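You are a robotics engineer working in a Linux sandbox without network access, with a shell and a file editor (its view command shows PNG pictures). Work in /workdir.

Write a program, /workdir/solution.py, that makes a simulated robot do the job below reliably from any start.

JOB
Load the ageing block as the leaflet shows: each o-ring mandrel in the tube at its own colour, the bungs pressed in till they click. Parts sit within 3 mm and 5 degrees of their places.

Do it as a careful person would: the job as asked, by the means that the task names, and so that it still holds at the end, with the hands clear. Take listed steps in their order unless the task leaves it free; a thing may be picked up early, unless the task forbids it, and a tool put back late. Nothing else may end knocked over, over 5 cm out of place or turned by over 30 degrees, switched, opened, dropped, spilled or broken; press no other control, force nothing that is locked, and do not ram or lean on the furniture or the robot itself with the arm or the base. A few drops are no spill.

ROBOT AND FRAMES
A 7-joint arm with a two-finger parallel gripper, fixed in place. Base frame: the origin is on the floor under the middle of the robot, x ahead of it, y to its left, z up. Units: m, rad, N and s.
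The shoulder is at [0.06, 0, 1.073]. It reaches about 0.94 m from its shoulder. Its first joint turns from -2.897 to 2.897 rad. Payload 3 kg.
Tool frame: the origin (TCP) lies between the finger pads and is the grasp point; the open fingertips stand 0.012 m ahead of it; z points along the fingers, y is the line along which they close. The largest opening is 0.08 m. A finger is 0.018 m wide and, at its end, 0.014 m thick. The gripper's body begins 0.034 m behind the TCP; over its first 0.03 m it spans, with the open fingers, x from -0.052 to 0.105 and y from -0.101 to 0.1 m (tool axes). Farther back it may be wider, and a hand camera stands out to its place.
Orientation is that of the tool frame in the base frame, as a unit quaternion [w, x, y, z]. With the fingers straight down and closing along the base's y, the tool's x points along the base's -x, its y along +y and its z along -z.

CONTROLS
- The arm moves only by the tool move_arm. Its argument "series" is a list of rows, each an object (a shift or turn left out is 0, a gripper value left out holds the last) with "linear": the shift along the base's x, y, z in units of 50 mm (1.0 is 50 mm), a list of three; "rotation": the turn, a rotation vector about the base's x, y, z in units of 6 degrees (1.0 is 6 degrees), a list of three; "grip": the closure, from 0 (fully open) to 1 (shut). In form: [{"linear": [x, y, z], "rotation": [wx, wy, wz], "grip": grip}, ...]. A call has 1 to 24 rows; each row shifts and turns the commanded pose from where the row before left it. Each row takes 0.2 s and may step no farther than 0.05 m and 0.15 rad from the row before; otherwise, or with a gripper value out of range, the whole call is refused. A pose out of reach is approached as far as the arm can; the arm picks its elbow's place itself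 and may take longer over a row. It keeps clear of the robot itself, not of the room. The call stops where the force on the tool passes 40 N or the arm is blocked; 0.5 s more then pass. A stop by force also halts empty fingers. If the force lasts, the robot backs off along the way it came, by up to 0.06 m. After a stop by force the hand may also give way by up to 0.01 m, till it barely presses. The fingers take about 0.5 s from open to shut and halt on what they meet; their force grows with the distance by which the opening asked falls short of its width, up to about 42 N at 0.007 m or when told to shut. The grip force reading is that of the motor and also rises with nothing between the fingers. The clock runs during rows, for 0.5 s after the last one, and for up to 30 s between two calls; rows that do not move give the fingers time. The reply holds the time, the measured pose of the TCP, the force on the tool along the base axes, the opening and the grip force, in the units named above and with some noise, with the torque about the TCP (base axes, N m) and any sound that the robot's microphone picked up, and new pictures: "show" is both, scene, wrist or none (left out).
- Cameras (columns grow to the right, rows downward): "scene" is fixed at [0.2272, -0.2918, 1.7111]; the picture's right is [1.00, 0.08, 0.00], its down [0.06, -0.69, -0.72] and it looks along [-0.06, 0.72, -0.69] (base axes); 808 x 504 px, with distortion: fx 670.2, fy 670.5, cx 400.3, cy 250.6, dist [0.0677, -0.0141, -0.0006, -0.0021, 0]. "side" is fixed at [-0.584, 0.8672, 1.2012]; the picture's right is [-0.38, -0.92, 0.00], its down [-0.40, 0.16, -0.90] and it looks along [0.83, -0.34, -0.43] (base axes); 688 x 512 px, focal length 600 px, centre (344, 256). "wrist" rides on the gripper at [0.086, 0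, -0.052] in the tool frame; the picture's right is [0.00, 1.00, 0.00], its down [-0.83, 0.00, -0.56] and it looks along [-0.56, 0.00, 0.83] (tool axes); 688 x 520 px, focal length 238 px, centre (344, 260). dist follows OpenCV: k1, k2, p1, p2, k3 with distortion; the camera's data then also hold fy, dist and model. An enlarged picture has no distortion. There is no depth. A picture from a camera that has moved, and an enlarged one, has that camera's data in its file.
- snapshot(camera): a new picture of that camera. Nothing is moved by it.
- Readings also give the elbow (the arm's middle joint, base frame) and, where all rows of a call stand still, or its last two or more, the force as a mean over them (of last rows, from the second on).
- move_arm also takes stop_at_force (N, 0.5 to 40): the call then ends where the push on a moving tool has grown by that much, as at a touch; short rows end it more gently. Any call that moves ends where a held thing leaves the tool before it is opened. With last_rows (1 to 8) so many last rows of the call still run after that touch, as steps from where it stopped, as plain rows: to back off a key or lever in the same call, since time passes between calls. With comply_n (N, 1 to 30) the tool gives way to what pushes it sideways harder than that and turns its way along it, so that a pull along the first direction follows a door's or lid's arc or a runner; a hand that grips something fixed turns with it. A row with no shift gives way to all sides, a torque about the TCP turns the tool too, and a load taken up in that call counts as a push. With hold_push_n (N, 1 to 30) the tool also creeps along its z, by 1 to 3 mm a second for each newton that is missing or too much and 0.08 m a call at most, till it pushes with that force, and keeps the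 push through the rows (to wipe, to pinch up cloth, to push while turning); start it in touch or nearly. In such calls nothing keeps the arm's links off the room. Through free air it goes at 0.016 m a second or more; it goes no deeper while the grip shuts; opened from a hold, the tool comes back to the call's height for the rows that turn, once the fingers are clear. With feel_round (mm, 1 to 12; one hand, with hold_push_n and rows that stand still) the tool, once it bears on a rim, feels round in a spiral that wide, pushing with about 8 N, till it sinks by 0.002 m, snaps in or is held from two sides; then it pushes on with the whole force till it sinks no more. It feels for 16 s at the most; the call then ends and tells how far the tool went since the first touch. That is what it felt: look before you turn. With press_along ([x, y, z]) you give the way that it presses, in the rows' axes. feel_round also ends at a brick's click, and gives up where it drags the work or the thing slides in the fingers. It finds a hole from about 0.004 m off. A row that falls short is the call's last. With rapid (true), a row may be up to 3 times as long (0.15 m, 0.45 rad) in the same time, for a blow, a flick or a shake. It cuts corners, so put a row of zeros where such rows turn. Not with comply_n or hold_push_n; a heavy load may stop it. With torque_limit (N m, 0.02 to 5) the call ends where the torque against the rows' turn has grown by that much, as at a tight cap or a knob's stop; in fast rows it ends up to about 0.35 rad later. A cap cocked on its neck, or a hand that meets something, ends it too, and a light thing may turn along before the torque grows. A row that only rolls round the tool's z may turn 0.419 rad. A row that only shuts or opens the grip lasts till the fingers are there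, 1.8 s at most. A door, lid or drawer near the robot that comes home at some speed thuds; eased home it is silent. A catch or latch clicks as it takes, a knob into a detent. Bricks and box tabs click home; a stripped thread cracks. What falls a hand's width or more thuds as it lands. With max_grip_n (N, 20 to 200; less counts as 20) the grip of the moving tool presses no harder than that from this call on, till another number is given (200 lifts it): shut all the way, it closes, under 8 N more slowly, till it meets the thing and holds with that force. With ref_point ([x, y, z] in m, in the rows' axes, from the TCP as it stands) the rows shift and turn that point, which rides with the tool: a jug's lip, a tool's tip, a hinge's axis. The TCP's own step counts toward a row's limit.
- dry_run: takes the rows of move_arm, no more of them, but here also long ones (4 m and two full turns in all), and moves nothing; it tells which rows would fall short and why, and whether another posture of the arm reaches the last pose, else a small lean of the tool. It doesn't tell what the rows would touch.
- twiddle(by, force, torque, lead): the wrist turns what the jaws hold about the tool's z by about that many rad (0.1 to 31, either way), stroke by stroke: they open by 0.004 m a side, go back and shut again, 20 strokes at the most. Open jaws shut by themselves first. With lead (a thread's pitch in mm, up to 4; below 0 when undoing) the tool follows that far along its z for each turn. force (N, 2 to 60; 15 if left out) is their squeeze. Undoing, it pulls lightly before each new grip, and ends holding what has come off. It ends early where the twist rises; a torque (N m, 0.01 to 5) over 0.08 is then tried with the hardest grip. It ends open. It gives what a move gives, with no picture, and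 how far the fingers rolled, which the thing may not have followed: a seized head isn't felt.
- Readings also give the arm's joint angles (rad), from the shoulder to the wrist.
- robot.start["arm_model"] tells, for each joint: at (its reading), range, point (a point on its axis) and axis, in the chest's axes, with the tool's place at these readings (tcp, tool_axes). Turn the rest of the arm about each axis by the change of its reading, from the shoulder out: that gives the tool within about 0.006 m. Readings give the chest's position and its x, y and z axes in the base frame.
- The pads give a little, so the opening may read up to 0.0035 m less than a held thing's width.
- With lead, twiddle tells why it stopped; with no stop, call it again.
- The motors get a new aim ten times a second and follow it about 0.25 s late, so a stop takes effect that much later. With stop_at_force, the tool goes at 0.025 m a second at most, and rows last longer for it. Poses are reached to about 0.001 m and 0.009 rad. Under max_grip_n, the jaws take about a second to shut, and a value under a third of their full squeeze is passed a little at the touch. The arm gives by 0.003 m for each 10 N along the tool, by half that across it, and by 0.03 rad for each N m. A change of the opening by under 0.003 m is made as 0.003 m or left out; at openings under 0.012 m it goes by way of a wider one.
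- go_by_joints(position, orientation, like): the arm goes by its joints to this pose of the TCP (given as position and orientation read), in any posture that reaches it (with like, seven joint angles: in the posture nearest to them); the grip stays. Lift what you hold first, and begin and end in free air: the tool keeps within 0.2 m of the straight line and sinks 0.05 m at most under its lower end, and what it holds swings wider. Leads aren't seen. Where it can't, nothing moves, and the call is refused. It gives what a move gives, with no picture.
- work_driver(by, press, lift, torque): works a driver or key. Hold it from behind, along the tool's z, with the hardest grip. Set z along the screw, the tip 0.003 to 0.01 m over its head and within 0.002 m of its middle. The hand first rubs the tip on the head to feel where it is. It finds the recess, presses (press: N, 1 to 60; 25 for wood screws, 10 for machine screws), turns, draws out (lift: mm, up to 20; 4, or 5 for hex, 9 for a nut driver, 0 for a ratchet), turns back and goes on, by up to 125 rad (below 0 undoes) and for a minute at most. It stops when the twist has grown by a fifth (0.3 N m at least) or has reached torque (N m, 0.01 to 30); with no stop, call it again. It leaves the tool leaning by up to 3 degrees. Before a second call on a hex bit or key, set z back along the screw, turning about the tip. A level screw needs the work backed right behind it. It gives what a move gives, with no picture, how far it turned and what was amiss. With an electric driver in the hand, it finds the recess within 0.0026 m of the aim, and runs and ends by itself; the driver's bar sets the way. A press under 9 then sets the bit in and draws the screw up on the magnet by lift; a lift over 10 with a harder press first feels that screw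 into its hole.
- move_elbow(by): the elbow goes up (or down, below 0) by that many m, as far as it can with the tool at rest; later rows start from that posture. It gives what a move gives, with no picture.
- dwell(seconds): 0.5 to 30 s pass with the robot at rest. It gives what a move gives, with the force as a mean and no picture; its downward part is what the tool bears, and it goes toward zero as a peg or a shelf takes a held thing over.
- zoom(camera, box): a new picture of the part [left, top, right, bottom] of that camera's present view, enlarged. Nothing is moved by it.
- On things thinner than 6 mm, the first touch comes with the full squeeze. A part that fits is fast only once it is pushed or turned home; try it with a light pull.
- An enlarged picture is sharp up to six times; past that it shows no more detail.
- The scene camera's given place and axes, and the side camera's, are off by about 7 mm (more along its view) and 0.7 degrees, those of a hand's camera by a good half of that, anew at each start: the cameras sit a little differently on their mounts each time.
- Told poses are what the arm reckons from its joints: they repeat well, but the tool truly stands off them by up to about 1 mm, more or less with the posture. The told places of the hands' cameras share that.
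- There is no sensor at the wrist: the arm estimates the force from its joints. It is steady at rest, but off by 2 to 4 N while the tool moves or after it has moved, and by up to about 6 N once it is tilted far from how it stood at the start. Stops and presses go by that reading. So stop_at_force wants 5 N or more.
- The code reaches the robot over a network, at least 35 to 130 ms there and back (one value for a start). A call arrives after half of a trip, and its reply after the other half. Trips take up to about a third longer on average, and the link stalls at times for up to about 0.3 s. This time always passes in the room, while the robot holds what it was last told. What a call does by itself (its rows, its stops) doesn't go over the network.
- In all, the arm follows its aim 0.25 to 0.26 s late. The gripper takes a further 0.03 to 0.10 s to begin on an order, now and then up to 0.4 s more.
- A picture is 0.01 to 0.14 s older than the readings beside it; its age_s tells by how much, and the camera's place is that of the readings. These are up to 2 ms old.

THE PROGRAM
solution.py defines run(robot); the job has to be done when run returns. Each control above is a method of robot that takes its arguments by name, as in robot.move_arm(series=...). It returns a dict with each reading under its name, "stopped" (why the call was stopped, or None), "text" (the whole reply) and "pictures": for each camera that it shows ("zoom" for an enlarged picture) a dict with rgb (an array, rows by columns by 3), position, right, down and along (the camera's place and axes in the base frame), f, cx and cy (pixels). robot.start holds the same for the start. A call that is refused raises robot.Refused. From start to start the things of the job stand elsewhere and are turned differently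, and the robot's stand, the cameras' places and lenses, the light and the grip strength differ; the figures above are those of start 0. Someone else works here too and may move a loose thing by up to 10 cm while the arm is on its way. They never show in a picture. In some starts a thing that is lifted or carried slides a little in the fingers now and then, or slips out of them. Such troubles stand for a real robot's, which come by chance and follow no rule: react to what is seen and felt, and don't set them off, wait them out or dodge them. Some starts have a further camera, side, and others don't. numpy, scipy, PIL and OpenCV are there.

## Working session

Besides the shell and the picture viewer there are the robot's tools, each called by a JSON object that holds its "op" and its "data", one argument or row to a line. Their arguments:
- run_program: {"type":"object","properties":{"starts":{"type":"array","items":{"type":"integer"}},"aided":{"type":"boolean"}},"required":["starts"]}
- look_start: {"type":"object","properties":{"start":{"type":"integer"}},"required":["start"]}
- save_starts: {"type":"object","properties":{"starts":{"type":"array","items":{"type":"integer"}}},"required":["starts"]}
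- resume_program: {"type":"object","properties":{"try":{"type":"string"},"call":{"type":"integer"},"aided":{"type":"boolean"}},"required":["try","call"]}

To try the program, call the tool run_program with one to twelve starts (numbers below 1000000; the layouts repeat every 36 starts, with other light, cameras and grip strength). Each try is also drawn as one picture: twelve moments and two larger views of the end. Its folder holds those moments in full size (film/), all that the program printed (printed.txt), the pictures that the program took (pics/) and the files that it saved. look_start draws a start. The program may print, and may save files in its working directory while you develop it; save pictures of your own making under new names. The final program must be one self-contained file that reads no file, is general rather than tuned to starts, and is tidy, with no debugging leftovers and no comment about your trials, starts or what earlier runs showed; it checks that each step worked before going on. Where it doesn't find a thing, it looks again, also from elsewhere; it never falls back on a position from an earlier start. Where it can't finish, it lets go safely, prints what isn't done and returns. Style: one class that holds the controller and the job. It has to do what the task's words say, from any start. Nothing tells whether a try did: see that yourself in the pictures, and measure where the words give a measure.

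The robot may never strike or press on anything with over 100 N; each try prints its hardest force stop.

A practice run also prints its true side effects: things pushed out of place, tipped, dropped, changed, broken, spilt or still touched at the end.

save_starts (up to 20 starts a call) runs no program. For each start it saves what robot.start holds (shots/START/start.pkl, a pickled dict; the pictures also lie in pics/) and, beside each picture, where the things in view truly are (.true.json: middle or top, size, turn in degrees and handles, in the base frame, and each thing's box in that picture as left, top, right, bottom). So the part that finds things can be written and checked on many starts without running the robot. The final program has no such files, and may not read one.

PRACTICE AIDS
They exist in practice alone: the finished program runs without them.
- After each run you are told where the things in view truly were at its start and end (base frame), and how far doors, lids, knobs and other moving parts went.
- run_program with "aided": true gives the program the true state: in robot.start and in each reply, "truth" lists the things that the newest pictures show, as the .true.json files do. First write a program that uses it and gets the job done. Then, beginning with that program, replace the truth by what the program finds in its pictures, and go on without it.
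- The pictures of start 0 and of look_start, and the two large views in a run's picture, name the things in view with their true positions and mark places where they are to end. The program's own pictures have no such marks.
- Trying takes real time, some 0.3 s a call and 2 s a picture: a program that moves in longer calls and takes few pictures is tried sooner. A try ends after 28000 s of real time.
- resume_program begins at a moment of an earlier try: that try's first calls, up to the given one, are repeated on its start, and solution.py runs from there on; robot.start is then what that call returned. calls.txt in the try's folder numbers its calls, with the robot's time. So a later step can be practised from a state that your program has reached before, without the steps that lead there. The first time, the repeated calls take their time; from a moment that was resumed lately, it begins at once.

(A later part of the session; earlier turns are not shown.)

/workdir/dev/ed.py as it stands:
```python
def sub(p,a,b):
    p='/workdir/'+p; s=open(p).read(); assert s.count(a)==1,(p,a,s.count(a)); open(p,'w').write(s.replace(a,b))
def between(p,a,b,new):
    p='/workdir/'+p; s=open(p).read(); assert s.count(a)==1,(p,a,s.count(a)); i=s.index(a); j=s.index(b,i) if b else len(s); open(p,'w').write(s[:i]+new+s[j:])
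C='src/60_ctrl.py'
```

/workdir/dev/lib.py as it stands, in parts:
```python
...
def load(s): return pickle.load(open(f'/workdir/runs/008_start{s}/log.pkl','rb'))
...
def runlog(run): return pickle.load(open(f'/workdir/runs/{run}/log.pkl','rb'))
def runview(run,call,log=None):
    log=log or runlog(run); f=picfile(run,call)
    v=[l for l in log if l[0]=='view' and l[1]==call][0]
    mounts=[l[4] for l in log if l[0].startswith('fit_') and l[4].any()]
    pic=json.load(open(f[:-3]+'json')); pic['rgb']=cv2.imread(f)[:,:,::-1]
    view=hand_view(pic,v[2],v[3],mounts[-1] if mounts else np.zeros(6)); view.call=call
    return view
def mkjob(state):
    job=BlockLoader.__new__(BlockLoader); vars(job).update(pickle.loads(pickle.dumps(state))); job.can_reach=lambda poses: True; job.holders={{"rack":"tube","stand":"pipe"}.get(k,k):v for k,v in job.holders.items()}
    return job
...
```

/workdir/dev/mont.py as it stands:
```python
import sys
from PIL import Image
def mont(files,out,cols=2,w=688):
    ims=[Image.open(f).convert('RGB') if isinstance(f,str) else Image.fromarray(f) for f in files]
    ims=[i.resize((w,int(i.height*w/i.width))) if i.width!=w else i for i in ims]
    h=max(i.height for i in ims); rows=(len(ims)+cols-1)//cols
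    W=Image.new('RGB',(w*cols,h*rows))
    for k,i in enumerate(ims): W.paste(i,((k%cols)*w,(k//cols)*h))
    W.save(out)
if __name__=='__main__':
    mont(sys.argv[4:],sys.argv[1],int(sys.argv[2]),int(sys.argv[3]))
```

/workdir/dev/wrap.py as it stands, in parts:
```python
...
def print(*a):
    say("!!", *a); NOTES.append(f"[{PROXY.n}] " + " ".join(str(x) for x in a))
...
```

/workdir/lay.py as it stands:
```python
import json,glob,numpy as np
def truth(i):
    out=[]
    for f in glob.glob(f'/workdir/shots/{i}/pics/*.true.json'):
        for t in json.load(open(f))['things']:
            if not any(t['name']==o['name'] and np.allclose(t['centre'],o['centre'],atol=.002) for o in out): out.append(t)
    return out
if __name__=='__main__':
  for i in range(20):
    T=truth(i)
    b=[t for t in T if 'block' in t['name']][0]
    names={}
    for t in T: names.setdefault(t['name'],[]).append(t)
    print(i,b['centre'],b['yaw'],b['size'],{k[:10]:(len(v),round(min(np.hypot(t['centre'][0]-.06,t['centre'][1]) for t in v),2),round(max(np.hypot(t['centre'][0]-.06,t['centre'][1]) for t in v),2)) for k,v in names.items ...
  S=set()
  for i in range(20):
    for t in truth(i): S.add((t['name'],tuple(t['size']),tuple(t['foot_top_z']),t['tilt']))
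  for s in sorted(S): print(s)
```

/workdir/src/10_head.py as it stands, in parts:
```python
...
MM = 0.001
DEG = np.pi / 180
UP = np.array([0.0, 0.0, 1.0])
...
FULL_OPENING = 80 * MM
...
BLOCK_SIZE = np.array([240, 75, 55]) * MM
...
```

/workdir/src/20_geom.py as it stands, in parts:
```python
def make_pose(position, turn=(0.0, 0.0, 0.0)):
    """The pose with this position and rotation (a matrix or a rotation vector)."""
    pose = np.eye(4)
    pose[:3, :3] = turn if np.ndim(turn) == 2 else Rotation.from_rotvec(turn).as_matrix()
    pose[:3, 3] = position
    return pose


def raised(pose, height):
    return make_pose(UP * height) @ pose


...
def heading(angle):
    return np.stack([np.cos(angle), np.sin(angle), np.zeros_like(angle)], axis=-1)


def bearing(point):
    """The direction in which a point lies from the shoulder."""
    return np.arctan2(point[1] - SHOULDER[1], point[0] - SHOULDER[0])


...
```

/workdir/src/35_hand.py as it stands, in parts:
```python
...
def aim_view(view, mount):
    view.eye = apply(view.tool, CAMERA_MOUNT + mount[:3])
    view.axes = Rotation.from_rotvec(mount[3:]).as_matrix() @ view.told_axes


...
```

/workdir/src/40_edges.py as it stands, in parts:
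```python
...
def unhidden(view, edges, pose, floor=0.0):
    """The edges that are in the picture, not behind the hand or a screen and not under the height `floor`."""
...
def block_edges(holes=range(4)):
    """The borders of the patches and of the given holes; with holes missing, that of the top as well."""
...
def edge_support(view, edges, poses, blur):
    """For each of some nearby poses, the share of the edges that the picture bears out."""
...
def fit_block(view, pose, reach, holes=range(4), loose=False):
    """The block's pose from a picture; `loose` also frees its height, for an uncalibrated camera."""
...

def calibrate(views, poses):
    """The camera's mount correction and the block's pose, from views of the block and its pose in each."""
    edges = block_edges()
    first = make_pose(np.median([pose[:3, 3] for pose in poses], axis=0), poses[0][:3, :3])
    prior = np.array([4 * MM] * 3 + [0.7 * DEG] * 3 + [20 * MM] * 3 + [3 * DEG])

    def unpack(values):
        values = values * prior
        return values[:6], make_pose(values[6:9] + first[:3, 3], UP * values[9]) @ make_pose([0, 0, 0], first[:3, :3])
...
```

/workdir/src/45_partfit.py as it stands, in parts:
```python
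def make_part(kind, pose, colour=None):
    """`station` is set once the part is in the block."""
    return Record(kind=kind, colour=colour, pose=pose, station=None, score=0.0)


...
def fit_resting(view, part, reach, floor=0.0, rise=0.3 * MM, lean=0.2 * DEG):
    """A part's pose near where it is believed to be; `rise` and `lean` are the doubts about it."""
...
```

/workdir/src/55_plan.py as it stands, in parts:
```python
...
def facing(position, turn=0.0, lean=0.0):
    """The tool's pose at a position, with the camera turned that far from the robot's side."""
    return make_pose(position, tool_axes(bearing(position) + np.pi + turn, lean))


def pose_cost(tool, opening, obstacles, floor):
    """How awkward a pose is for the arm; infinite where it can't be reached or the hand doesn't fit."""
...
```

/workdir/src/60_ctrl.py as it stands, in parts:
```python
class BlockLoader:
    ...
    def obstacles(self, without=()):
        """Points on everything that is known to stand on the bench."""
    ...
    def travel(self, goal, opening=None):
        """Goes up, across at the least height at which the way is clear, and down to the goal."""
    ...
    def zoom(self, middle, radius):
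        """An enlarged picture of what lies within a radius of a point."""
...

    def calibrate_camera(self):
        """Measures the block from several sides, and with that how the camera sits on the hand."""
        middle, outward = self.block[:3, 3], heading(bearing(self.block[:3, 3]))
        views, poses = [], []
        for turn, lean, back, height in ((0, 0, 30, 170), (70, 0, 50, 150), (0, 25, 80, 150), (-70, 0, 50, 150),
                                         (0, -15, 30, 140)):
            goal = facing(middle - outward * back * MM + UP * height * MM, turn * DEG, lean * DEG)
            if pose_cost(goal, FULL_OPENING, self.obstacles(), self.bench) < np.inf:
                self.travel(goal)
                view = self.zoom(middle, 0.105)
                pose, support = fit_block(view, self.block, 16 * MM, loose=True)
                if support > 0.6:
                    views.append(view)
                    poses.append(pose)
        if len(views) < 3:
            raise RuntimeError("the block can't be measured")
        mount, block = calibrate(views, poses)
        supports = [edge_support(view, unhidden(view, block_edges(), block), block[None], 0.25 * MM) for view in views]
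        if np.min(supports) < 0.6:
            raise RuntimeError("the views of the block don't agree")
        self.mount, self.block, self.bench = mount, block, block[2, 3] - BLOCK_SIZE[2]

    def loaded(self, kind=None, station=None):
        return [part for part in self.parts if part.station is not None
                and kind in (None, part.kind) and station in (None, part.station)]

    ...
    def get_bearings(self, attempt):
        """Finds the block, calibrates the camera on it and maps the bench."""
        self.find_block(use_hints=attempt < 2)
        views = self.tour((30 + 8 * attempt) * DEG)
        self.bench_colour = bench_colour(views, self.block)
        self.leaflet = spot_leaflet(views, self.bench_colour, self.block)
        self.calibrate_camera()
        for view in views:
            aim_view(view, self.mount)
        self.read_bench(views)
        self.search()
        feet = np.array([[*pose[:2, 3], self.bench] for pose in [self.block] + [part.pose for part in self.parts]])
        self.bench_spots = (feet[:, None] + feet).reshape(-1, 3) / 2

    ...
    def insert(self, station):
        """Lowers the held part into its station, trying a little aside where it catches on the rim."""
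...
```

View /workdir/pics/m50.png

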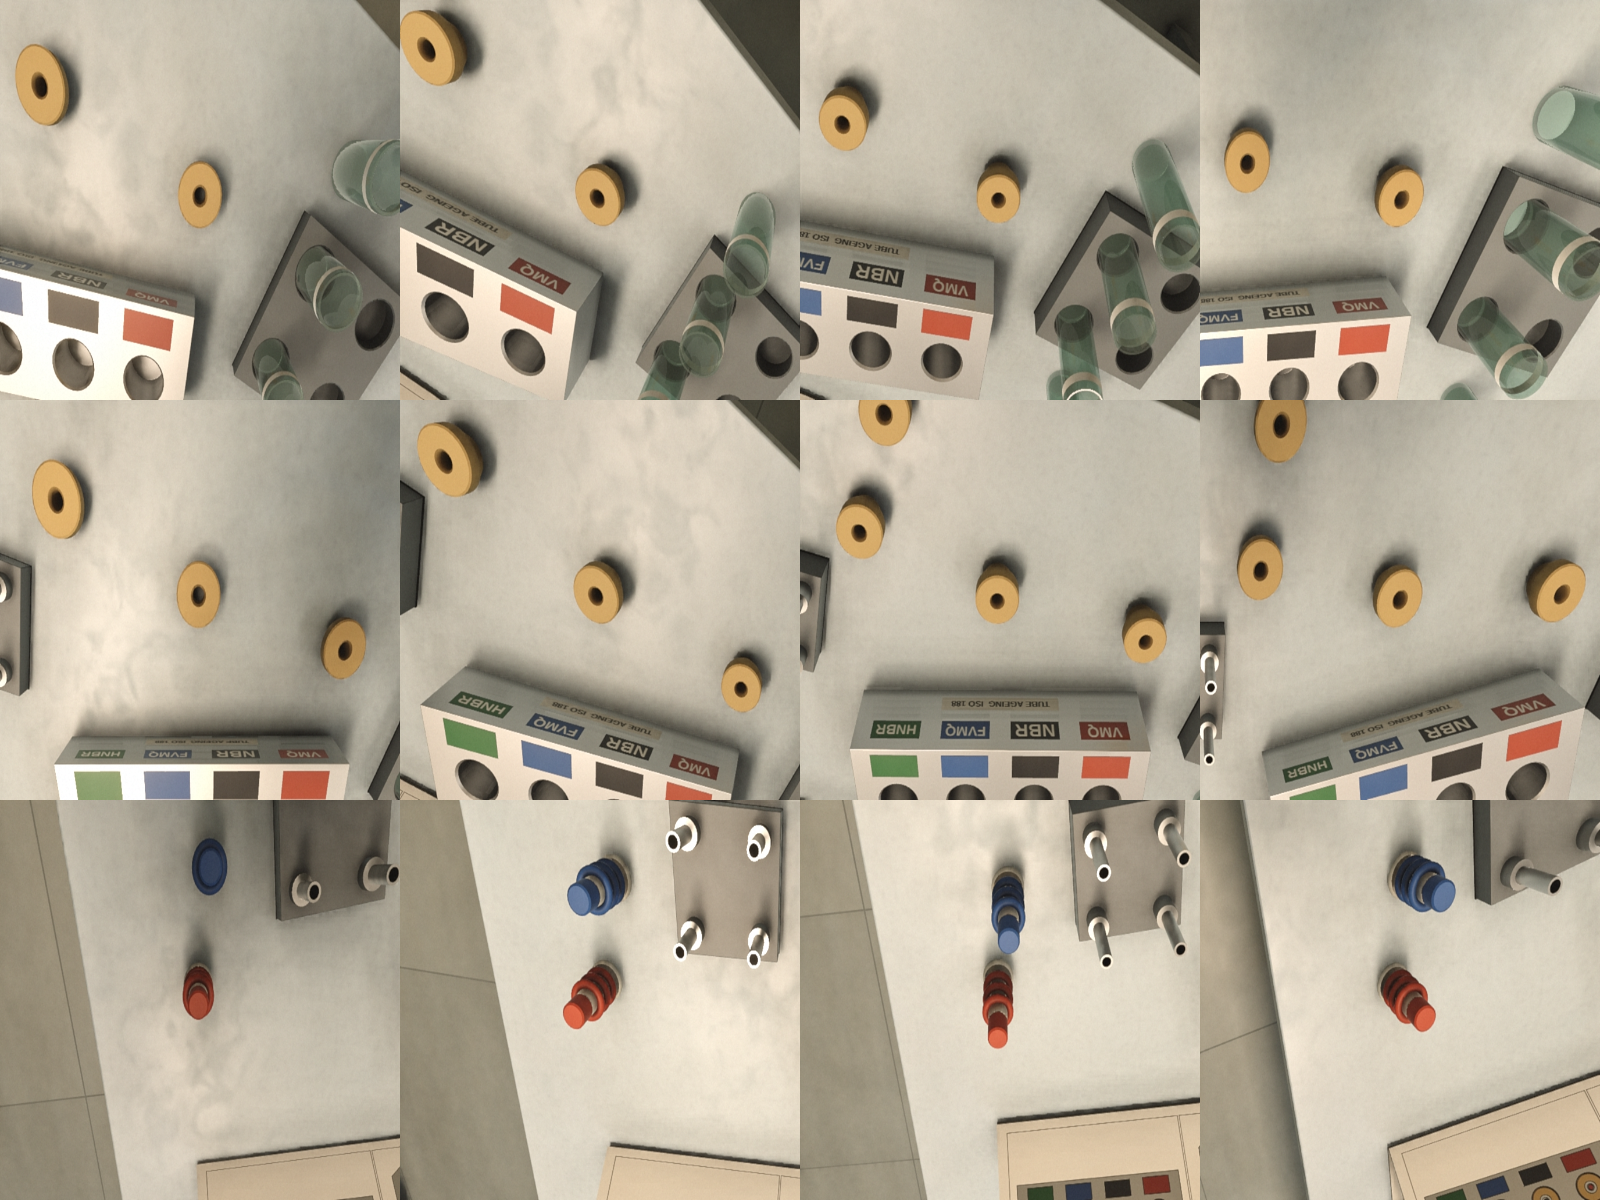

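```bash
cd /workdir; cat runs/047_start30/pics/000_wrist.json; echo; cat start0/pics/000_wrist.json; echo; cat > dev/t51.py <<'E'
from lib import *
run=sys.argv[1]; log=runlog(run)
ins=[l for l in log if l[0]=='inspect']
for l in ins[:2]:
    job=mkjob(l[2]); views=[runview(run,c,log) for c in l[1]]
    print('mount',job.mount[:3]*1e3,job.mount[3:]/DEG,'bench',job.bench, 'block', job.block[:3,3])
    for v in views:
        for xy in ([.242,.616],[.333,.539]):
            p=make_part('bung',make_pose([*xy,job.bench]))
            pose,s=fit_resting(v,p,6*MM)
            print(v.call,(v.eye*1e3).round(),xy,(pose[:3,3]*1e3).round(1),round(s,2))
E
cd dev; python3 t51.py 047_start30; cd ..; python3 - <<'E'
import pickle,glob,numpy as np,sys
sys.path.insert(0,'dev')
from lib import *
for d in sorted(glob.glob('runs/04[0137]_start*')):
    try: log=pickle.load(open(d+'/log.pkl','rb'))
    except Exception as e: continue
    st=[l for l in log if l[0]=='state']
    if not st: continue
    s=st[0][2]
    print(d[5:],(s['mount'][:3]*1e3).round(1),(s['mount'][3:]/DEG).round(2),round(s['bench']*1e3,1), json.load(open(d+'/pics/000_wrist.json')).get('f'), json.load(open(d+'/pics/000_wrist.json')).get('dist'))
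E
```

```text
{"position": [0.2924, 0.4109, 1.0881], "right": [-0.0009, 1.0, -0.0009], "down": [0.8248, 0.0013, 0.5655], "along": [0.5655, -0.0003, -0.8248], "f": 237.6, "cx": 344.0, "cy": 260.0, "age_s": 0.013}
{"position": [-0.1772, 0.4772, 1.1309], "right": [0.0007, 1.0, 0.0007], "down": [0.8274, -0.0009, 0.5617], "along": [0.5617, 0.0002, -0.8274], "f": 237.6, "cx": 344.0, "cy": 260.0, "age_s": 0.016}
mount [ 1.381 -1.06   0.966] [ 0.191 -0.543  0.957] bench 0.7309243295700245 block [0.387 0.651 0.786]
29 [ 237.  590. 1092.] [0.242, 0.616] [243.8 615.7 730.9] 0.91
29 [ 237.  590. 1092.] [0.333, 0.539] [336.1 539.9 730.9] 0.92
31 [  82.  515. 1092.] [0.242, 0.616] [242.8 618.2 730.9] 0.91
31 [  82.  515. 1092.] [0.333, 0.539] [335.1 542.3 730.9] 0.9
33 [ 179.  399. 1091.] [0.242, 0.616] [241.1 616.4 730.9] 0.9
33 [ 179.  399. 1091.] [0.333, 0.539] [333.1 540.7 730.9] 0.9
35 [ 326.  443. 1093.] [0.242, 0.616] [241.8 613.8 730.9] 0.9
35 [ 326.  443. 1093.] [0.333, 0.539] [333.8 538.  730.9] 0.92
mount [ 1.381 -1.06   0.966] [ 0.191 -0.543  0.957] bench 0.7309243295700245 block [0.387 0.651 0.786]
37 [ 321.  516. 1092.] [0.242, 0.616] [242.8 614.2 730.9] 0.91
37 [ 321.  516. 1092.] [0.333, 0.539] [334.8 538.5 730.9] 0.91
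39 [ 158.  467. 1091.] [0.242, 0.616] [242.3 617.1 730.9] 0.91
39 [ 158.  467. 1091.] [0.333, 0.539] [334.3 541.2 730.9] 0.91
41 [ 232.  337. 1092.] [0.242, 0.616] [240.2 615.5 730.9] 0.9
41 [ 232.  337. 1092.] [0.333, 0.539] [332.5 539.7 730.9] 0.91
43 [ 380.  354. 1093.] [0.242, 0.616] [239.9 613.4 730.9] 0.89
43 [ 380.  354. 1093.] [0.333, 0.539] [332.  537.1 730.9] 0.91
040_start144 [7.9 2.5 3.7] [ 0.28  0.31 -0.1 ] 729.6 237.6 None
040_start145 [ 1.3 -2.1  0.9] [-0.39  0.27  0.47] 728.2 237.6 None
040_start164 [-3.1 -2.7 -2.7] [-0.66  0.21  0.06] 730.0 237.6 None
040_start165 [2.3 1.8 0.1] [ 0.21  0.   -0.02] 729.2 237.6 None
040_start166 [ 3.6 -0.5 -0.2] [0.19 0.33 0.06] 729.5 237.6 None
040_start167 [ 2.  -2.  -5.4] [-0.17 -0.08  0.11] 729.8 237.6 None
040_start168 [ 6.8  2.9 -3. ] [-0.5   0.16 -0.66] 730.7 237.6 None
040_start169 [-4.3  3.   4.1] [-0.04  0.03  0.27] 729.5 237.6 None
040_start171 [-1.4  2.7  5.9] [ 0.08 -0.21  0.08] 730.2 237.6 None
040_start172 [-0.6 -0.9  2.5] [ 0.41 -0.39  0.46] 729.4 237.6 None
040_start173 [-3.3 -4.1  1.7] [-0.03 -0.77  0.4 ] 730.4 237.6 None
041_start146 [ 4.6 -0.7 -8. ] [0.24 0.47 0.03] 729.9 237.6 None
041_start147 [ 4.3  2.5 -4.1] [-0.01 -0.01  0.02] 729.9 237.6 None
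041_start148 [ 6.  -2.2 -6.2] [-0.25  0.21 -0.55] 730.6 237.6 None
041_start149 [ 1.1  0.5 -0.9] [0.07 0.04 0.05] 729.9 237.6 None
041_start150 [-0.6  0.3 -0.7] [-0.32  0.11  0.24] 729.9 237.6 None
041_start151 [ 5.8  2.5 -2.5] [ 0.43 -0.06 -0.43] 729.9 237.6 None
041_start152 [0.  1.5 0.6] [-0.38  0.21 -0.58] 728.9 237.6 None
041_start153 [-2.2  2.7  4.5] [-0.04 -0.46  0.5 ] 729.5 237.6 None
041_start154 [-4.2 -2.   1.2] [ 0.42  0.34 -0.11] 729.9 237.6 None
041_start155 [ 4.4 -5.7 -7. ] [-0.24  0.14 -0.14] 728.5 237.6 None
041_start156 [-9.1  4.5  5.8] [-0.17 -0.34  0.25] 729.9 237.6 None
041_start170 [4.7 1.8 1.6] [0.29 0.2  0.34] 729.4 237.6 None
043_start157 [-1.1  0.9  2.2] [ 0.02 -0.02  0.33] 729.3 237.6 None
043_start158 [ 4.3 -3.3  2. ] [ 0.2  -0.25  0.47] 729.4 237.6 None
043_start159 [-1.4  2.2  2.5] [ 0.36 -0.26 -0.15] 729.6 237.6 None
043_start160 [-2.9 -1.8  1.5] [ 0.33 -0.31 -0.1 ] 729.0 237.6 None
043_start161 [ 0.  -1.8 -2.8] [ 0.19 -0.58  0.1 ] 729.6 237.6 None
043_start162 [-1.4  1.4  4.1] [-0.34  0.58 -0.25] 731.3 237.6 None
043_start163 [ 1.3 -1.7  4.7] [ 0.15  0.04 -0.1 ] 729.8 237.6 None
043_start180 [ 6.2  0.2 -6.9] [-0.23  0.19  0.14] 729.9 237.6 None
043_start181 [ 5.9  4.6 -0.3] [-0.    0.4  -0.36] 730.8 237.6 None
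043_start182 [ 4.3 -2.5 -4.7] [0.28 0.09 0.24] 728.6 237.6 None
043_start183 [-3.3 -2.1 -0.3] [-0.01  0.46  0.04] 730.3 237.6 None
043_start184 [ 7.2  1.6 -4.4] [-0.05  0.33  0.04] 730.7 237.6 None
047_start186 [ 4.   4.7 -0.7] [-0.27  0.1  -0.2 ] 729.8 237.6 None
047_start30 [ 1.4 -1.1  1. ] [ 0.19 -0.54  0.96] 730.9 237.6 None
047_start31 [-0.2 -3.4  1.3] [ 0.21  0.41 -0.16] 730.7 237.6 None
```

```bash
cd /workdir; cat lay.py | head -30; ls shots | tr '\n' ' '; python3 - <<'E'
import sys
sys.path.insert(0,'dev')
from lib import *
print(truth(30)[0] if os.path.exists('shots/30') else truth(0)[0])
log=runlog('047_start30')
for l in log[:30]: print(l[0],l[1], (round(l[-1],2) if l[0].startswith('fit') else ''))
st=[l for l in log if l[0]=='state'][0][2]
print(np.degrees(np.arctan2(st['block'][1,0],st['block'][0,0])))
E
nproc
```

```text
import json,glob,numpy as np
def truth(i):
    out=[]
    for f in glob.glob(f'/workdir/shots/{i}/pics/*.true.json'):
        for t in json.load(open(f))['things']:
            if not any(t['name']==o['name'] and np.allclose(t['centre'],o['centre'],atol=.002) for o in out): out.append(t)
    return out
if __name__=='__main__':
  for i in range(20):
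    T=truth(i)
    b=[t for t in T if 'block' in t['name']][0]
    names={}
    for t in T: names.setdefault(t['name'],[]).append(t)
    print(i,b['centre'],b['yaw'],b['size'],{k[:10]:(len(v),round(min(np.hypot(t['centre'][0]-.06,t['centre'][1]) for t in v),2),round(max(np.hypot(t['centre'][0]-.06,t['centre'][1]) for t in v),2)) for k,v in names.items()})
  S=set()
  for i in range(20):
    for t in truth(i): S.add((t['name'],tuple(t['size']),tuple(t['foot_top_z']),t['tilt']))
  for s in sorted(S): print(s)
0 1 10 11 12 13 14 15 16 17 18 19 2 3 4 5 6 7 8 9 {'name': 'ageing block', 'centre': [0.205, 0.624, 0.757], 'size': [0.24, 0.075, 0.055], 'yaw': -33.0, 'tilt': 0, 'foot_top_z': [0.73, 0.785], 'box': [362, 257, 468, 354]}
view 2 
view 4 
view 6 
view 9 
view 12 
view 14 
view 16 
view 18 
fit_block 18 0.99
view 21 
fit_block 21 0.98
view 23 
fit_block 23 0.98
view 25 
fit_block 25 0.99
view 27 
fit_block 27 0.99
read_bench [4, 6, 9, 12, 14, 16] 
fit_block 14 0.94
view 29 
view 31 
view 33 
view 35 
inspect [29, 31, 33, 35] 
view 37 
view 39 
view 41 
view 43 
inspect [37, 39, 41, 43] 
view 45 
-25.657413338352104
2
```

```bash
cd /workdir; cat > dev/t52.py <<'E'
# calibration study: collect the sightings of each run
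from lib import *
out={}
for d in sorted(glob.glob('/workdir/runs/04[0137]_start*')):
    run=os.path.basename(d)
    try: log=runlog(run)
    except Exception: continue
    rb=[l for l in log if l[0]=='read_bench']
    st=[l for l in log if l[0]=='state']
    if not rb or not st: continue
    tour=rb[0][1]
    k=log.index(rb[0]) if False else [i for i,l in enumerate(log) if l is rb[0]][0]
    cal=[l for l in log[:k] if l[0]=='fit_block' and l[1]>max(tour) and l[-1]>0.6]
    out[run]=dict(tour=tour,cal=[(l[1],l[-2]) for l in cal],state=st[0][2])
pickle.dump(out,open('/workdir/dev/calruns.pkl','wb'))
print(len(out))
E
cat > dev/t53.py <<'E'
from lib import *
R=pickle.load(open('/workdir/dev/calruns.pkl','rb'))
def spread(views,parts,mount,dz):
    for v in views: aim_view(v,mount)
    devs=[]
    for p in parts:
        P=[]
        for v in views:
            if np.linalg.norm(v.eye-p.pose[:3,3])>0.5: continue
            q=make_part(p.kind,raised(p.pose,dz),p.colour)
            pose,s=fit_resting(v,q,5*MM,rise=0.01*MM)
            if s>0.62: P.append(pose[:2,3])
        if len(P)>=3: devs+=list(np.linalg.norm(P-np.mean(P,0),axis=1))
    return np.sqrt(np.mean(np.square(devs)))*1e3
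for run,r in list(R.items())[int(sys.argv[1])::2]:
    log=runlog(run)
    tour=[runview(run,c,log) for c in r['tour']]; cal=[runview(run,c,log) for c,_ in r['cal']]
    parts=[p for p in r['state']['parts'] if p.kind=='bung']
    for v in tour+cal: aim_view(v,np.zeros(6))
    m0,b0=calibrate(cal,[p for _,p in r['cal']])
    s0=spread(tour,parts,m0,0)
    fits=[fit_block(v,b0,4*MM) for v in tour]
    good=[(v,p) for v,(p,s) in zip(tour,fits) if s>0.6]
    for v in tour+cal: aim_view(v,np.zeros(6))
    fits0=[fit_block(v,b0,16*MM,loose=True) for v in tour]
    good=[(v,p) for v,(p,s) in zip(tour,fits0) if s>0.6]
    m1,b1=calibrate(cal+[v for v,_ in good],[p for _,p in r['cal']]+[p for _,p in good])
    s1=spread(tour,parts,m1,(b1-b0)[2,3])
    print(run[4:],len(cal),len(good),f'{s0:.2f} -> {s1:.2f}','dmount',((m1-m0)[:3]*1e3).round(1),((m1-m0)[3:]/DEG).round(2),'z',round(b0[2,3]*1e3,1),round(b1[2,3]*1e3,1),'yaw',round(np.degrees(np.arctan2(b0[1,0],b0[0,0])),2),round(np.degrees(np.arctan2(b1[1,0],b1[0,0])),2),flush=True)
E
cd dev; python3 t52.py; (python3 t53.py 0 > /tmp/a0 2>&1 & python3 t53.py 1 > /tmp/a1 2>&1; wait); cat /tmp/a0 /tmp/a1
```

```text
38
start144 5 6 0.61 -> 0.49 dmount [-0.5 -0.5 -0.1] [-0.1  -0.13  0.01] z 784.6 784.7 yaw -33.34 -33.28
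start164 5 6 0.72 -> 0.73 dmount [-0.1 -0.2  0.3] [ 0.05 -0.07  0.03] z 785.0 785.2 yaw -44.48 -44.41
start166 5 6 0.59 -> 0.49 dmount [ 0.  -0.4  0.3] [ 0.05 -0.09 -0.04] z 784.5 784.7 yaw -60.98 -60.99
start168 5 6 0.94 -> 0.51 dmount [-0.2 -0.5  0.2] [ 0.   -0.17  0.19] z 785.7 785.8 yaw -70.53 -70.29
start171 5 6 0.72 -> 0.37 dmount [0.5 0.1 0.3] [ 0.13 -0.01  0.18] z 785.2 785.1 yaw -61.52 -61.37
start173 5 6 1.99 -> 0.73 dmount [-0.2  0.1  0.1] [-0.03  0.14 -0.46] z 785.4 785.5 yaw -37.1 -37.62
start147 5 6 1.12 -> 0.55 dmount [0.7 0.6 0.7] [ 0.27  0.19 -0.18] z 784.9 785.1 yaw -41.96 -42.2
start149 5 6 0.87 -> 0.53 dmount [-0.4 -0.   0.4] [-0.02  0.02 -0.12] z 784.9 785.2 yaw -42.54 -42.67
start151 5 6 1.09 -> 0.61 dmount [-0.1 -0.7  0.1] [-0.01 -0.21  0.23] z 784.9 784.9 yaw -34.94 -34.64
start153 5 6 0.83 -> 0.53 dmount [-0.3  0.8  0.1] [-0.04  0.24 -0.16] z 784.5 784.6 yaw -117.37 -117.62
start155 5 6 1.00 -> 0.45 dmount [0.3 0.7 0.6] [ 0.15  0.2  -0.1 ] z 783.5 783.6 yaw -84.7 -84.87
start170 5 6 0.52 -> 0.72 dmount [-0.6  0.1 -0.1] [-0.13  0.04 -0.06] z 784.4 784.5 yaw -103.19 -103.24
start158 5 6 0.44 -> 0.42 dmount [-0.4  0.6  0. ] [-0.07  0.16 -0.01] z 784.4 784.6 yaw -42.6 -42.64
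start160 5 6 0.64 -> 0.58 dmount [-0.7  0.4 -0. ] [-0.13  0.13 -0.13] z 784.0 784.2 yaw -82.22 -82.38
start162 5 6 0.73 -> 0.65 dmount [0.4 0.  0.5] [ 0.16 -0.01  0.08] z 786.3 786.4 yaw -96.41 -96.33
start180 5 6 0.99 -> 0.47 dmount [-0.  -0.6  0.4] [ 0.06 -0.2   0.18] z 784.9 785.1 yaw -33.59 -33.35
start182 5 6 0.94 -> 0.48 dmount [-0.2 -0.3  0.5] [ 0.03 -0.06 -0.1 ] z 783.6 783.9 yaw -47.82 -47.9
start184 5 6 0.79 -> 0.62 dmount [ 0.  -0.1 -0. ] [ 0.   -0.03  0.08] z 785.7 785.7 yaw -0.04 0.06
start30 5 6 3.04 -> 0.38 dmount [-0.1  1.2  0.3] [-0.    0.45 -0.76] z 785.9 785.9 yaw -25.59 -26.52
start145 5 6 0.82 -> 1.02 dmount [0.8 0.3 0.6] [0.25 0.07 0.05] z 783.2 783.3 yaw -39.54 -39.54
start165 5 6 0.99 -> 0.58 dmount [0.7 0.4 0.5] [ 0.2   0.15 -0.24] z 784.2 784.3 yaw 140.06 139.77
start167 5 6 1.51 -> 0.59 dmount [0.1 0.3 0.4] [ 0.09  0.18 -0.35] z 784.8 785.0 yaw 72.38 71.96
start169 5 6 0.75 -> 0.37 dmount [-0.6  0.1  0.3] [-0.07  0.05 -0.06] z 784.5 784.8 yaw -46.94 -47.01
start172 5 6 1.45 -> 0.61 dmount [-0.6  0.3 -0. ] [-0.11  0.16 -0.3 ] z 784.4 784.7 yaw -37.27 -37.63
start146 5 6 0.87 -> 0.43 dmount [ 0.3 -0.4  0.6] [ 0.15 -0.06 -0.15] z 784.9 785.2 yaw -47.82 -47.97
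start148 5 6 0.73 -> 0.77 dmount [-0.2 -0.   0.1] [-0.   -0.   -0.02] z 785.6 785.7 yaw 0.11 0.09
start150 5 6 0.56 -> 0.44 dmount [-0.4 -0.3 -0.3] [-0.11 -0.08  0.03] z 784.9 784.9 yaw 147.83 147.87
start152 5 6 1.73 -> 0.72 dmount [0.1 0.  0.4] [ 0.08 -0.08  0.34] z 783.9 784.1 yaw -119.45 -119.09
start154 5 6 0.70 -> 0.59 dmount [-0.2 -0.2  0.1] [-0.01 -0.04 -0.08] z 784.9 785.1 yaw -25.22 -25.29
start156 5 6 0.77 -> 0.65 dmount [0.2 0.2 0.4] [0.1  0.04 0.05] z 784.9 785.0 yaw -22.15 -22.11
start157 5 6 1.62 -> 0.50 dmount [-0.3  0.5  0.3] [-0.03  0.22 -0.35] z 784.3 784.4 yaw -145.46 -145.89
start159 5 6 0.51 -> 0.30 dmount [0.1 0.2 0.4] [ 0.07  0.05 -0.05] z 784.6 784.7 yaw -106.74 -106.82
start161 5 6 0.85 -> 0.37 dmount [0.4 0.7 0.5] [ 0.14  0.21 -0.14] z 784.6 784.7 yaw -132.86 -133.08
start163 5 6 0.98 -> 0.49 dmount [-0.1 -0.4  0.3] [ 0.05 -0.15  0.15] z 784.8 785.1 yaw -94.12 -93.93
start181 5 6 1.33 -> 0.63 dmount [-0.  -0.5 -0. ] [-0.01 -0.18  0.31] z 785.8 785.7 yaw -39.8 -39.42
start183 5 6 0.78 -> 0.39 dmount [ 0.1 -1.   0.3] [ 0.06 -0.28  0.09] z 785.3 785.4 yaw -42.37 -42.17
start186 5 6 0.62 -> 0.48 dmount [-0.1 -0.1  0.2] [ 0.01 -0.01 -0.08] z 784.8 785.0 yaw 147.95 147.87
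start31 5 6 1.91 -> 0.75 dmount [-0.2 -0.4 -0.1] [-0.03 -0.22  0.58] z 785.7 785.7 yaw 125.28 125.96
```

```bash
cd /workdir; cp -r src src_old6; python3 - <<'E'
import sys; sys.path.insert(0,'dev')
from ed import *
between(C,'    def calibrate_camera(self):','    def loaded(self','''    def calibrate_camera(self, wide_views):
        """Measures the block from several sides, and with that how the camera sits on the hand.

        Wide views, which have the block off their middle, tell how the camera is rolled.
        """
        middle, outward = self.block[:3, 3], heading(bearing(self.block[:3, 3]))
        close_views = []
        for turn, lean, back, height in ((0, 0, 30, 170), (70, 0, 50, 150), (0, 25, 80, 150), (-70, 0, 50, 150),
                                         (0, -15, 30, 140)):
            goal = facing(middle - outward * back * MM + UP * height * MM, turn * DEG, lean * DEG)
            if pose_cost(goal, FULL_OPENING, self.obstacles(), self.bench) < np.inf:
                self.travel(goal)
                close_views.append(self.zoom(middle, 0.105))
        close, wide = (block_sightings(views, self.block) for views in (close_views, wide_views))
        if len(close) < 3:
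            raise RuntimeError("the block can't be measured")
        views, poses = zip(*close, *wide)
        mount, block = calibrate(views, poses)
        supports = [edge_support(view, unhidden(view, block_edges(), block), block[None], 0.25 * MM) for view in views]
        if np.min(supports) < 0.5:
            raise RuntimeError("the views of the block don't agree")
        self.mount, self.block, self.bench = mount, block, block[2, 3] - BLOCK_SIZE[2]

''')
sub(C,'        self.calibrate_camera()\n','        self.calibrate_camera(views)\n')
sub('src/40_edges.py','def calibrate(views, poses):','''def block_sightings(views, pose):
    """Those views of an uncalibrated camera that show the block near a pose, each with the block's pose in it."""
    fits = [fit_block(view, pose, 16 * MM, loose=True) for view in views]
    return [(view, fitted) for view, (fitted, support) in zip(views, fits) if support > 0.6]


def calibrate(views, poses):''')
E
grep -n "" runs/045_start31/calls.txt | sed -n 325,375p | cut -c1-160; ls runs/045_start31/pics | head -5
```

```text
325:325 481.7 s move_arm
326:326 482.8 s move_arm
327:327 486.6 s move_arm
328:328 488.4 s move_arm
329:329 490.2 s move_arm
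330:330 492.1 s move_arm
331:331 493.7 s move_arm
332:332 495.5 s move_arm
333:333 496.7 s move_arm
334:334 498.1 s move_arm
335:335 501.9 s move_arm
336:336 502.9 s move_arm
337:337 506.8 s move_arm
338:338 508.6 s move_arm
339:339 510.4 s move_arm
340:340 512.2 s move_arm
341:341 514.1 s move_arm
342:342 515.9 s move_arm
343:343 517.1 s move_arm
344:344 518.1 s move_arm
345:345 520.0 s move_arm
346:346 520.1 s zoom
347:347 525.6 s move_arm
348:348 526.7 s move_arm
349:349 527.6 s move_elbow
350:350 527.7 s snapshot
351:351 527.9 s zoom
352:352 531.8 s move_arm
353:353 533.4 s move_elbow
354:354 533.5 s snapshot
355:355 533.7 s zoom
356:356 539.2 s move_arm
357:357 540.0 s move_arm
358:358 540.1 s snapshot
359:359 540.3 s zoom
360:360 545.6 s move_arm
361:361 545.7 s snapshot
362:362 548.8 s move_arm
363:363 549.0 s snapshot
364:364 552.0 s move_arm
365:365 553.1 s move_elbow
366:366 553.3 s snapshot
367:367 556.5 s move_arm
368:368 557.4 s move_elbow
369:369 557.6 s snapshot
370:370 561.0 s move_arm
371:371 561.1 s snapshot
372:372 564.6 s move_arm
373:373 564.7 s snapshot
374:374 570.9 s move_arm
375:375 571.0 s zoom
000_scene.json
000_scene.png
000_side.json
000_side.png
000_wrist.json
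```

```bash
cd /workdir; cat > dev/pc.py <<'E'
# pc.py RUN OUT call... : montage of the pictures taken at these calls of a final-build run
import sys,glob,os
from mont import mont
run=sys.argv[1]; d=f'/workdir/runs/{run}'
calls=[int(l.split()[0]) for l in open(d+'/calls.txt') if l.split()[3] in('snapshot','zoom')]
files=[f for f in sorted(glob.glob(d+'/pics/*.png'),key=lambda f:int(os.path.basename(f).split('_')[0])) if not os.path.basename(f).startswith('000')]
files=files[len(files)-len(calls):]
lo,hi=int(sys.argv[3]),int(sys.argv[4])
sel=[(c,f) for c,f in zip(calls,files) if lo<=c<=hi]
print([(c,os.path.basename(f)) for c,f in sel])
mont([f for _,f in sel],sys.argv[2],4,420)
E
cd dev; python3 pc.py 045_start31 ../pics/m31.png 295 359; sed -n 295,325p ../runs/045_start31/calls.txt | tr '\n' ';'
```

```text
[(296, '336_zoom.png'), (301, '341_wrist.png'), (302, '342_zoom.png'), (304, '344_zoom.png'), (346, '389_zoom.png'), (350, '393_wrist.png'), (351, '394_zoom.png'), (354, '398_wrist.png'), (355, '399_zoom.png'), (358, '402_wrist.png'), (359, '403_zoom.png')]
295 431.6 s move_arm;296 431.8 s zoom;297 433.4 s move_arm;298 433.5 s dry_run;299 438.8 s move_arm;300 439.7 s move_elbow;301 439.8 s snapshot;302 440.0 s zoom;303 442.7 s move_arm;304 442.9 s zoom;305 444.6 s move_arm;306 445.8 s move_arm;307 447.4 s move_arm;308 447.6 s dry_run;309 447.7 s dry_run;310 451.5 s move_arm;311 453.3 s move_arm;312 455.2 s move_arm;313 457.0 s move_arm;314 458.2 s move_arm;315 459.7 s move_arm;316 463.5 s move_arm;317 464.5 s move_arm;318 468.4 s move_arm;319 470.2 s move_arm;320 472.0 s move_arm;321 473.8 s move_arm;322 475.7 s move_arm;323 476.9 s move_arm;324 477.9 s move_arm;325 481.7 s move_arm;
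```

View /workdir/pics/m31.png

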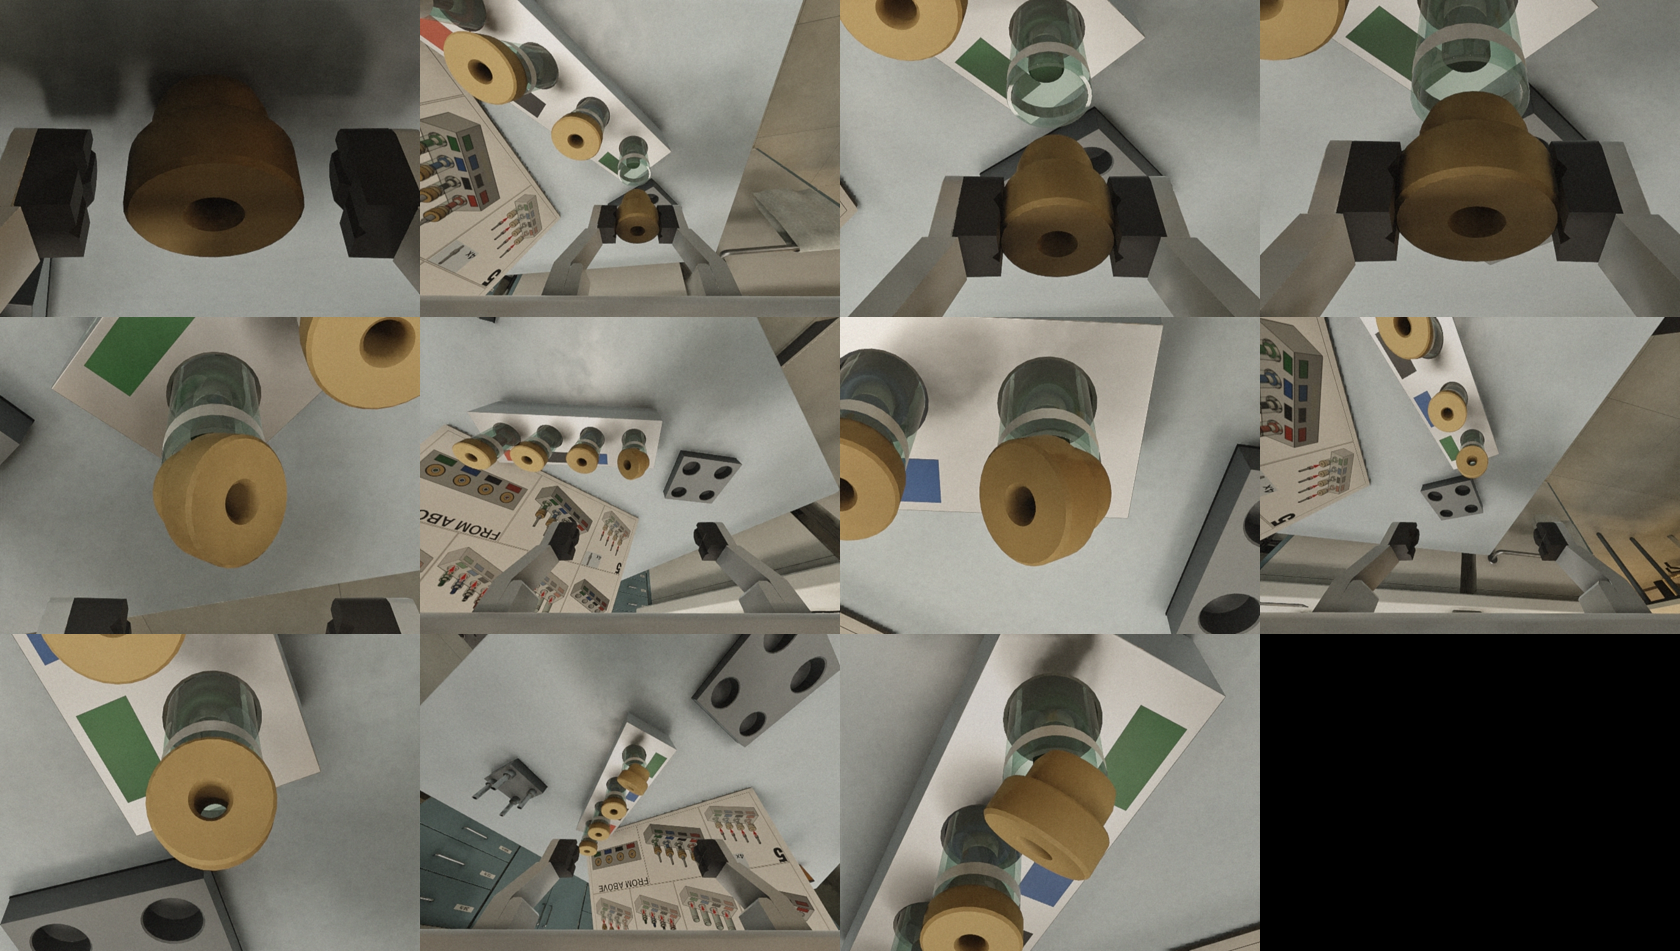

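```bash
cd /workdir; cat > dev/p_look.py <<'E'
import numpy as np
def run(robot):
    s = robot.start
    print({k: s[k] for k in ("t", "position", "orientation", "force", "moment", "grip_width", "finger_force")}, s.get("stopped"))
    r = robot.zoom(camera="wrist", box=[264, 230, 424, 410])
    for t in r.get("truth", []):
        if "bung" in t["name"] or t["centre"][2] > 0.78 and "tube" in t["name"]: print(t["name"], t["centre"], t["tilt"], t["foot_top_z"])
E
cp dev/p_look.py solution.py
```

```text
(no output)
```

{"op": "resume_program", "data": {
  "try": "045_start31",
  "call": 307,
  "aided": true
}}

```text
start 31: the program ran to its end; ended at 448 s after 1 calls; force stops 0; side effects: ab bung2 is still touched; picture: runs/048_start31/film.png
truly, at the start (base frame, m): ageing block middle [0.571, 0.291, 0.757], turned 126.0 degrees; ageing tube middle [0.38, 0.498, 0.772], turned 58.0 degrees; ageing tube middle [0.358, 0.413, 0.772], turned -14.0 degrees; ageing tube middle [0.526, 0.573, 0.776], turned 30.0 degrees; ageing tube middle [0.558, 0.517, 0.776], turned 30.0 degrees; o-ring mandrel middle [0.562, 0.073, 0.762], turned -142.0 degrees; o-ring mandrel middle [0.458, -0.014, 0.762], turned 10.0 degrees; o-ring mandrel middle [0.468, 0.032, 0.762], turned -101.0 degrees; o-ring mandrel middle [0.399, -0.05, 0.762], turned 101.0 degrees; vent pipe middle [0.462, 0.143, 0.766], turned -1.0 degrees; vent pipe middle [0.461, 0.097, 0.766], turned -1.0 degrees; vent pipe middle [0.508, 0.141, 0.766], turned -1.0 degrees; vent pipe middle [0.507, 0.095, 0.766], turned -1.0 degrees; bored bung middle [0.415, 0.384, 0.742], turned -16.0 degrees; bored bung middle [0.389, 0.289, 0.742], turned -146.0 degrees; bored bung middle [0.4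, 0.189, 0.742], turned -179.0 degrees
truly, at the end (base frame, m): ageing block middle [0.571, 0.291, 0.757], turned 126.0 degrees; ageing tube middle [0.613, 0.216, 0.787], turned 62.0 degrees; ageing tube middle [0.58, 0.263, 0.787], turned -25.0 degrees; ageing tube middle [0.547, 0.309, 0.787], turned 114.0 degrees; ageing tube middle [0.513, 0.355, 0.788], turned 59.0 degrees; o-ring mandrel middle [0.614, 0.217, 0.781], turned -125.0 degrees; o-ring mandrel middle [0.58, 0.263, 0.781], turned 11.0 degrees; o-ring mandrel middle [0.547, 0.308, 0.781], turned 65.0 degrees; o-ring mandrel middle [0.514, 0.355, 0.781], turned 152.0 degrees; vent pipe middle [0.462, 0.143, 0.766], turned -1.0 degrees; vent pipe middle [0.461, 0.097, 0.766], turned -1.0 degrees; vent pipe middle [0.508, 0.141, 0.766], turned -1.0 degrees; vent pipe middle [0.507, 0.095, 0.766], turned -1.0 degrees; bored bung middle [0.547, 0.309, 0.83], turned 114.0 degrees; bored bung middle [0.58, 0.263, 0.83], turned -115.0 degrees; bored bung middle [0.514, 0.356, 0.84], turned -110.0 degrees
{'t': 447.4, 'position': [0.515, 0.3553, 0.8495], 'orientation': [0.001, -0.643, 0.766, 0.003], 'force': [0.2, -0.9, 7.1], 'moment': [0.21, 0.07, 0.06], 'grip_width': 0.0315, 'finger_force': 39.9} None
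ageing tube [0.613, 0.216, 0.787] 0 [0.745, 0.83]
ageing tube [0.58, 0.263, 0.787] 0 [0.745, 0.83]
ageing tube [0.547, 0.309, 0.787] 0 [0.745, 0.83]
ageing tube [0.513, 0.355, 0.788] 1 [0.745, 0.83]
bored bung [0.547, 0.309, 0.83] 0 [0.818, 0.842]
bored bung [0.58, 0.263, 0.83] 0 [0.818, 0.842]
bored bung [0.514, 0.356, 0.84] 2 [0.827, 0.852]
```

{"op": "resume_program", "data": {
  "try": "045_start31",
  "call": 312,
  "aided": true
}}

```text
start 31: the program ran to its end; ended at 455 s after 1 calls; force stops 0; side effects: ab bung2 is still touched; picture: runs/049_start31/film.png
truly, at the start (base frame, m): ageing block middle [0.571, 0.291, 0.757], turned 126.0 degrees; ageing tube middle [0.38, 0.498, 0.772], turned 58.0 degrees; ageing tube middle [0.358, 0.413, 0.772], turned -14.0 degrees; ageing tube middle [0.526, 0.573, 0.776], turned 30.0 degrees; ageing tube middle [0.558, 0.517, 0.776], turned 30.0 degrees; o-ring mandrel middle [0.562, 0.073, 0.762], turned -142.0 degrees; o-ring mandrel middle [0.458, -0.014, 0.762], turned 10.0 degrees; o-ring mandrel middle [0.468, 0.032, 0.762], turned -101.0 degrees; o-ring mandrel middle [0.399, -0.05, 0.762], turned 101.0 degrees; vent pipe middle [0.462, 0.143, 0.766], turned -1.0 degrees; vent pipe middle [0.461, 0.097, 0.766], turned -1.0 degrees; vent pipe middle [0.508, 0.141, 0.766], turned -1.0 degrees; vent pipe middle [0.507, 0.095, 0.766], turned -1.0 degrees; bored bung middle [0.415, 0.384, 0.742], turned -16.0 degrees; bored bung middle [0.389, 0.289, 0.742], turned -146.0 degrees; bored bung middle [0.4, 0.189, 0.742], turned -179.0 degrees
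truly, at the end (base frame, m): ageing block middle [0.571, 0.291, 0.757], turned 126.0 degrees; ageing tube middle [0.613, 0.216, 0.787], turned 62.0 degrees; ageing tube middle [0.58, 0.263, 0.787], turned -25.0 degrees; ageing tube middle [0.547, 0.309, 0.787], turned 114.0 degrees; ageing tube middle [0.513, 0.355, 0.788], turned 139.0 degrees; o-ring mandrel middle [0.614, 0.217, 0.781], turned -125.0 degrees; o-ring mandrel middle [0.58, 0.263, 0.781], turned 11.0 degrees; o-ring mandrel middle [0.547, 0.308, 0.781], turned 65.0 degrees; o-ring mandrel middle [0.513, 0.356, 0.781], turned -129.0 degrees; vent pipe middle [0.462, 0.143, 0.766], turned -1.0 degrees; vent pipe middle [0.461, 0.097, 0.766], turned -1.0 degrees; vent pipe middle [0.508, 0.141, 0.766], turned -1.0 degrees; vent pipe middle [0.507, 0.095, 0.766], turned -1.0 degrees; bored bung middle [0.547, 0.309, 0.83], turned 114.0 degrees; bored bung middle [0.58, 0.263, 0.83], turned -115.0 degrees; bored bung middle [0.514, 0.355, 0.838], turned -42.0 degrees
{'t': 455.2, 'position': [0.5173, 0.3554, 0.845], 'orientation': [-0.004, 0.992, -0.129, 0.006], 'force': [4.3, -2.2, 20.4], 'moment': [0.28, 0.08, 0.16], 'grip_width': 0.0307, 'finger_force': 39.7} None
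ageing tube [0.613, 0.216, 0.787] 0 [0.745, 0.83]
ageing tube [0.58, 0.263, 0.787] 0 [0.745, 0.83]
ageing tube [0.547, 0.309, 0.787] 0 [0.745, 0.83]
ageing tube [0.513, 0.355, 0.788] 2 [0.745, 0.831]
bored bung [0.547, 0.309, 0.83] 0 [0.818, 0.842]
bored bung [0.58, 0.263, 0.83] 0 [0.818, 0.842]
bored bung [0.515, 0.355, 0.837] 16 [0.82, 0.855]
```

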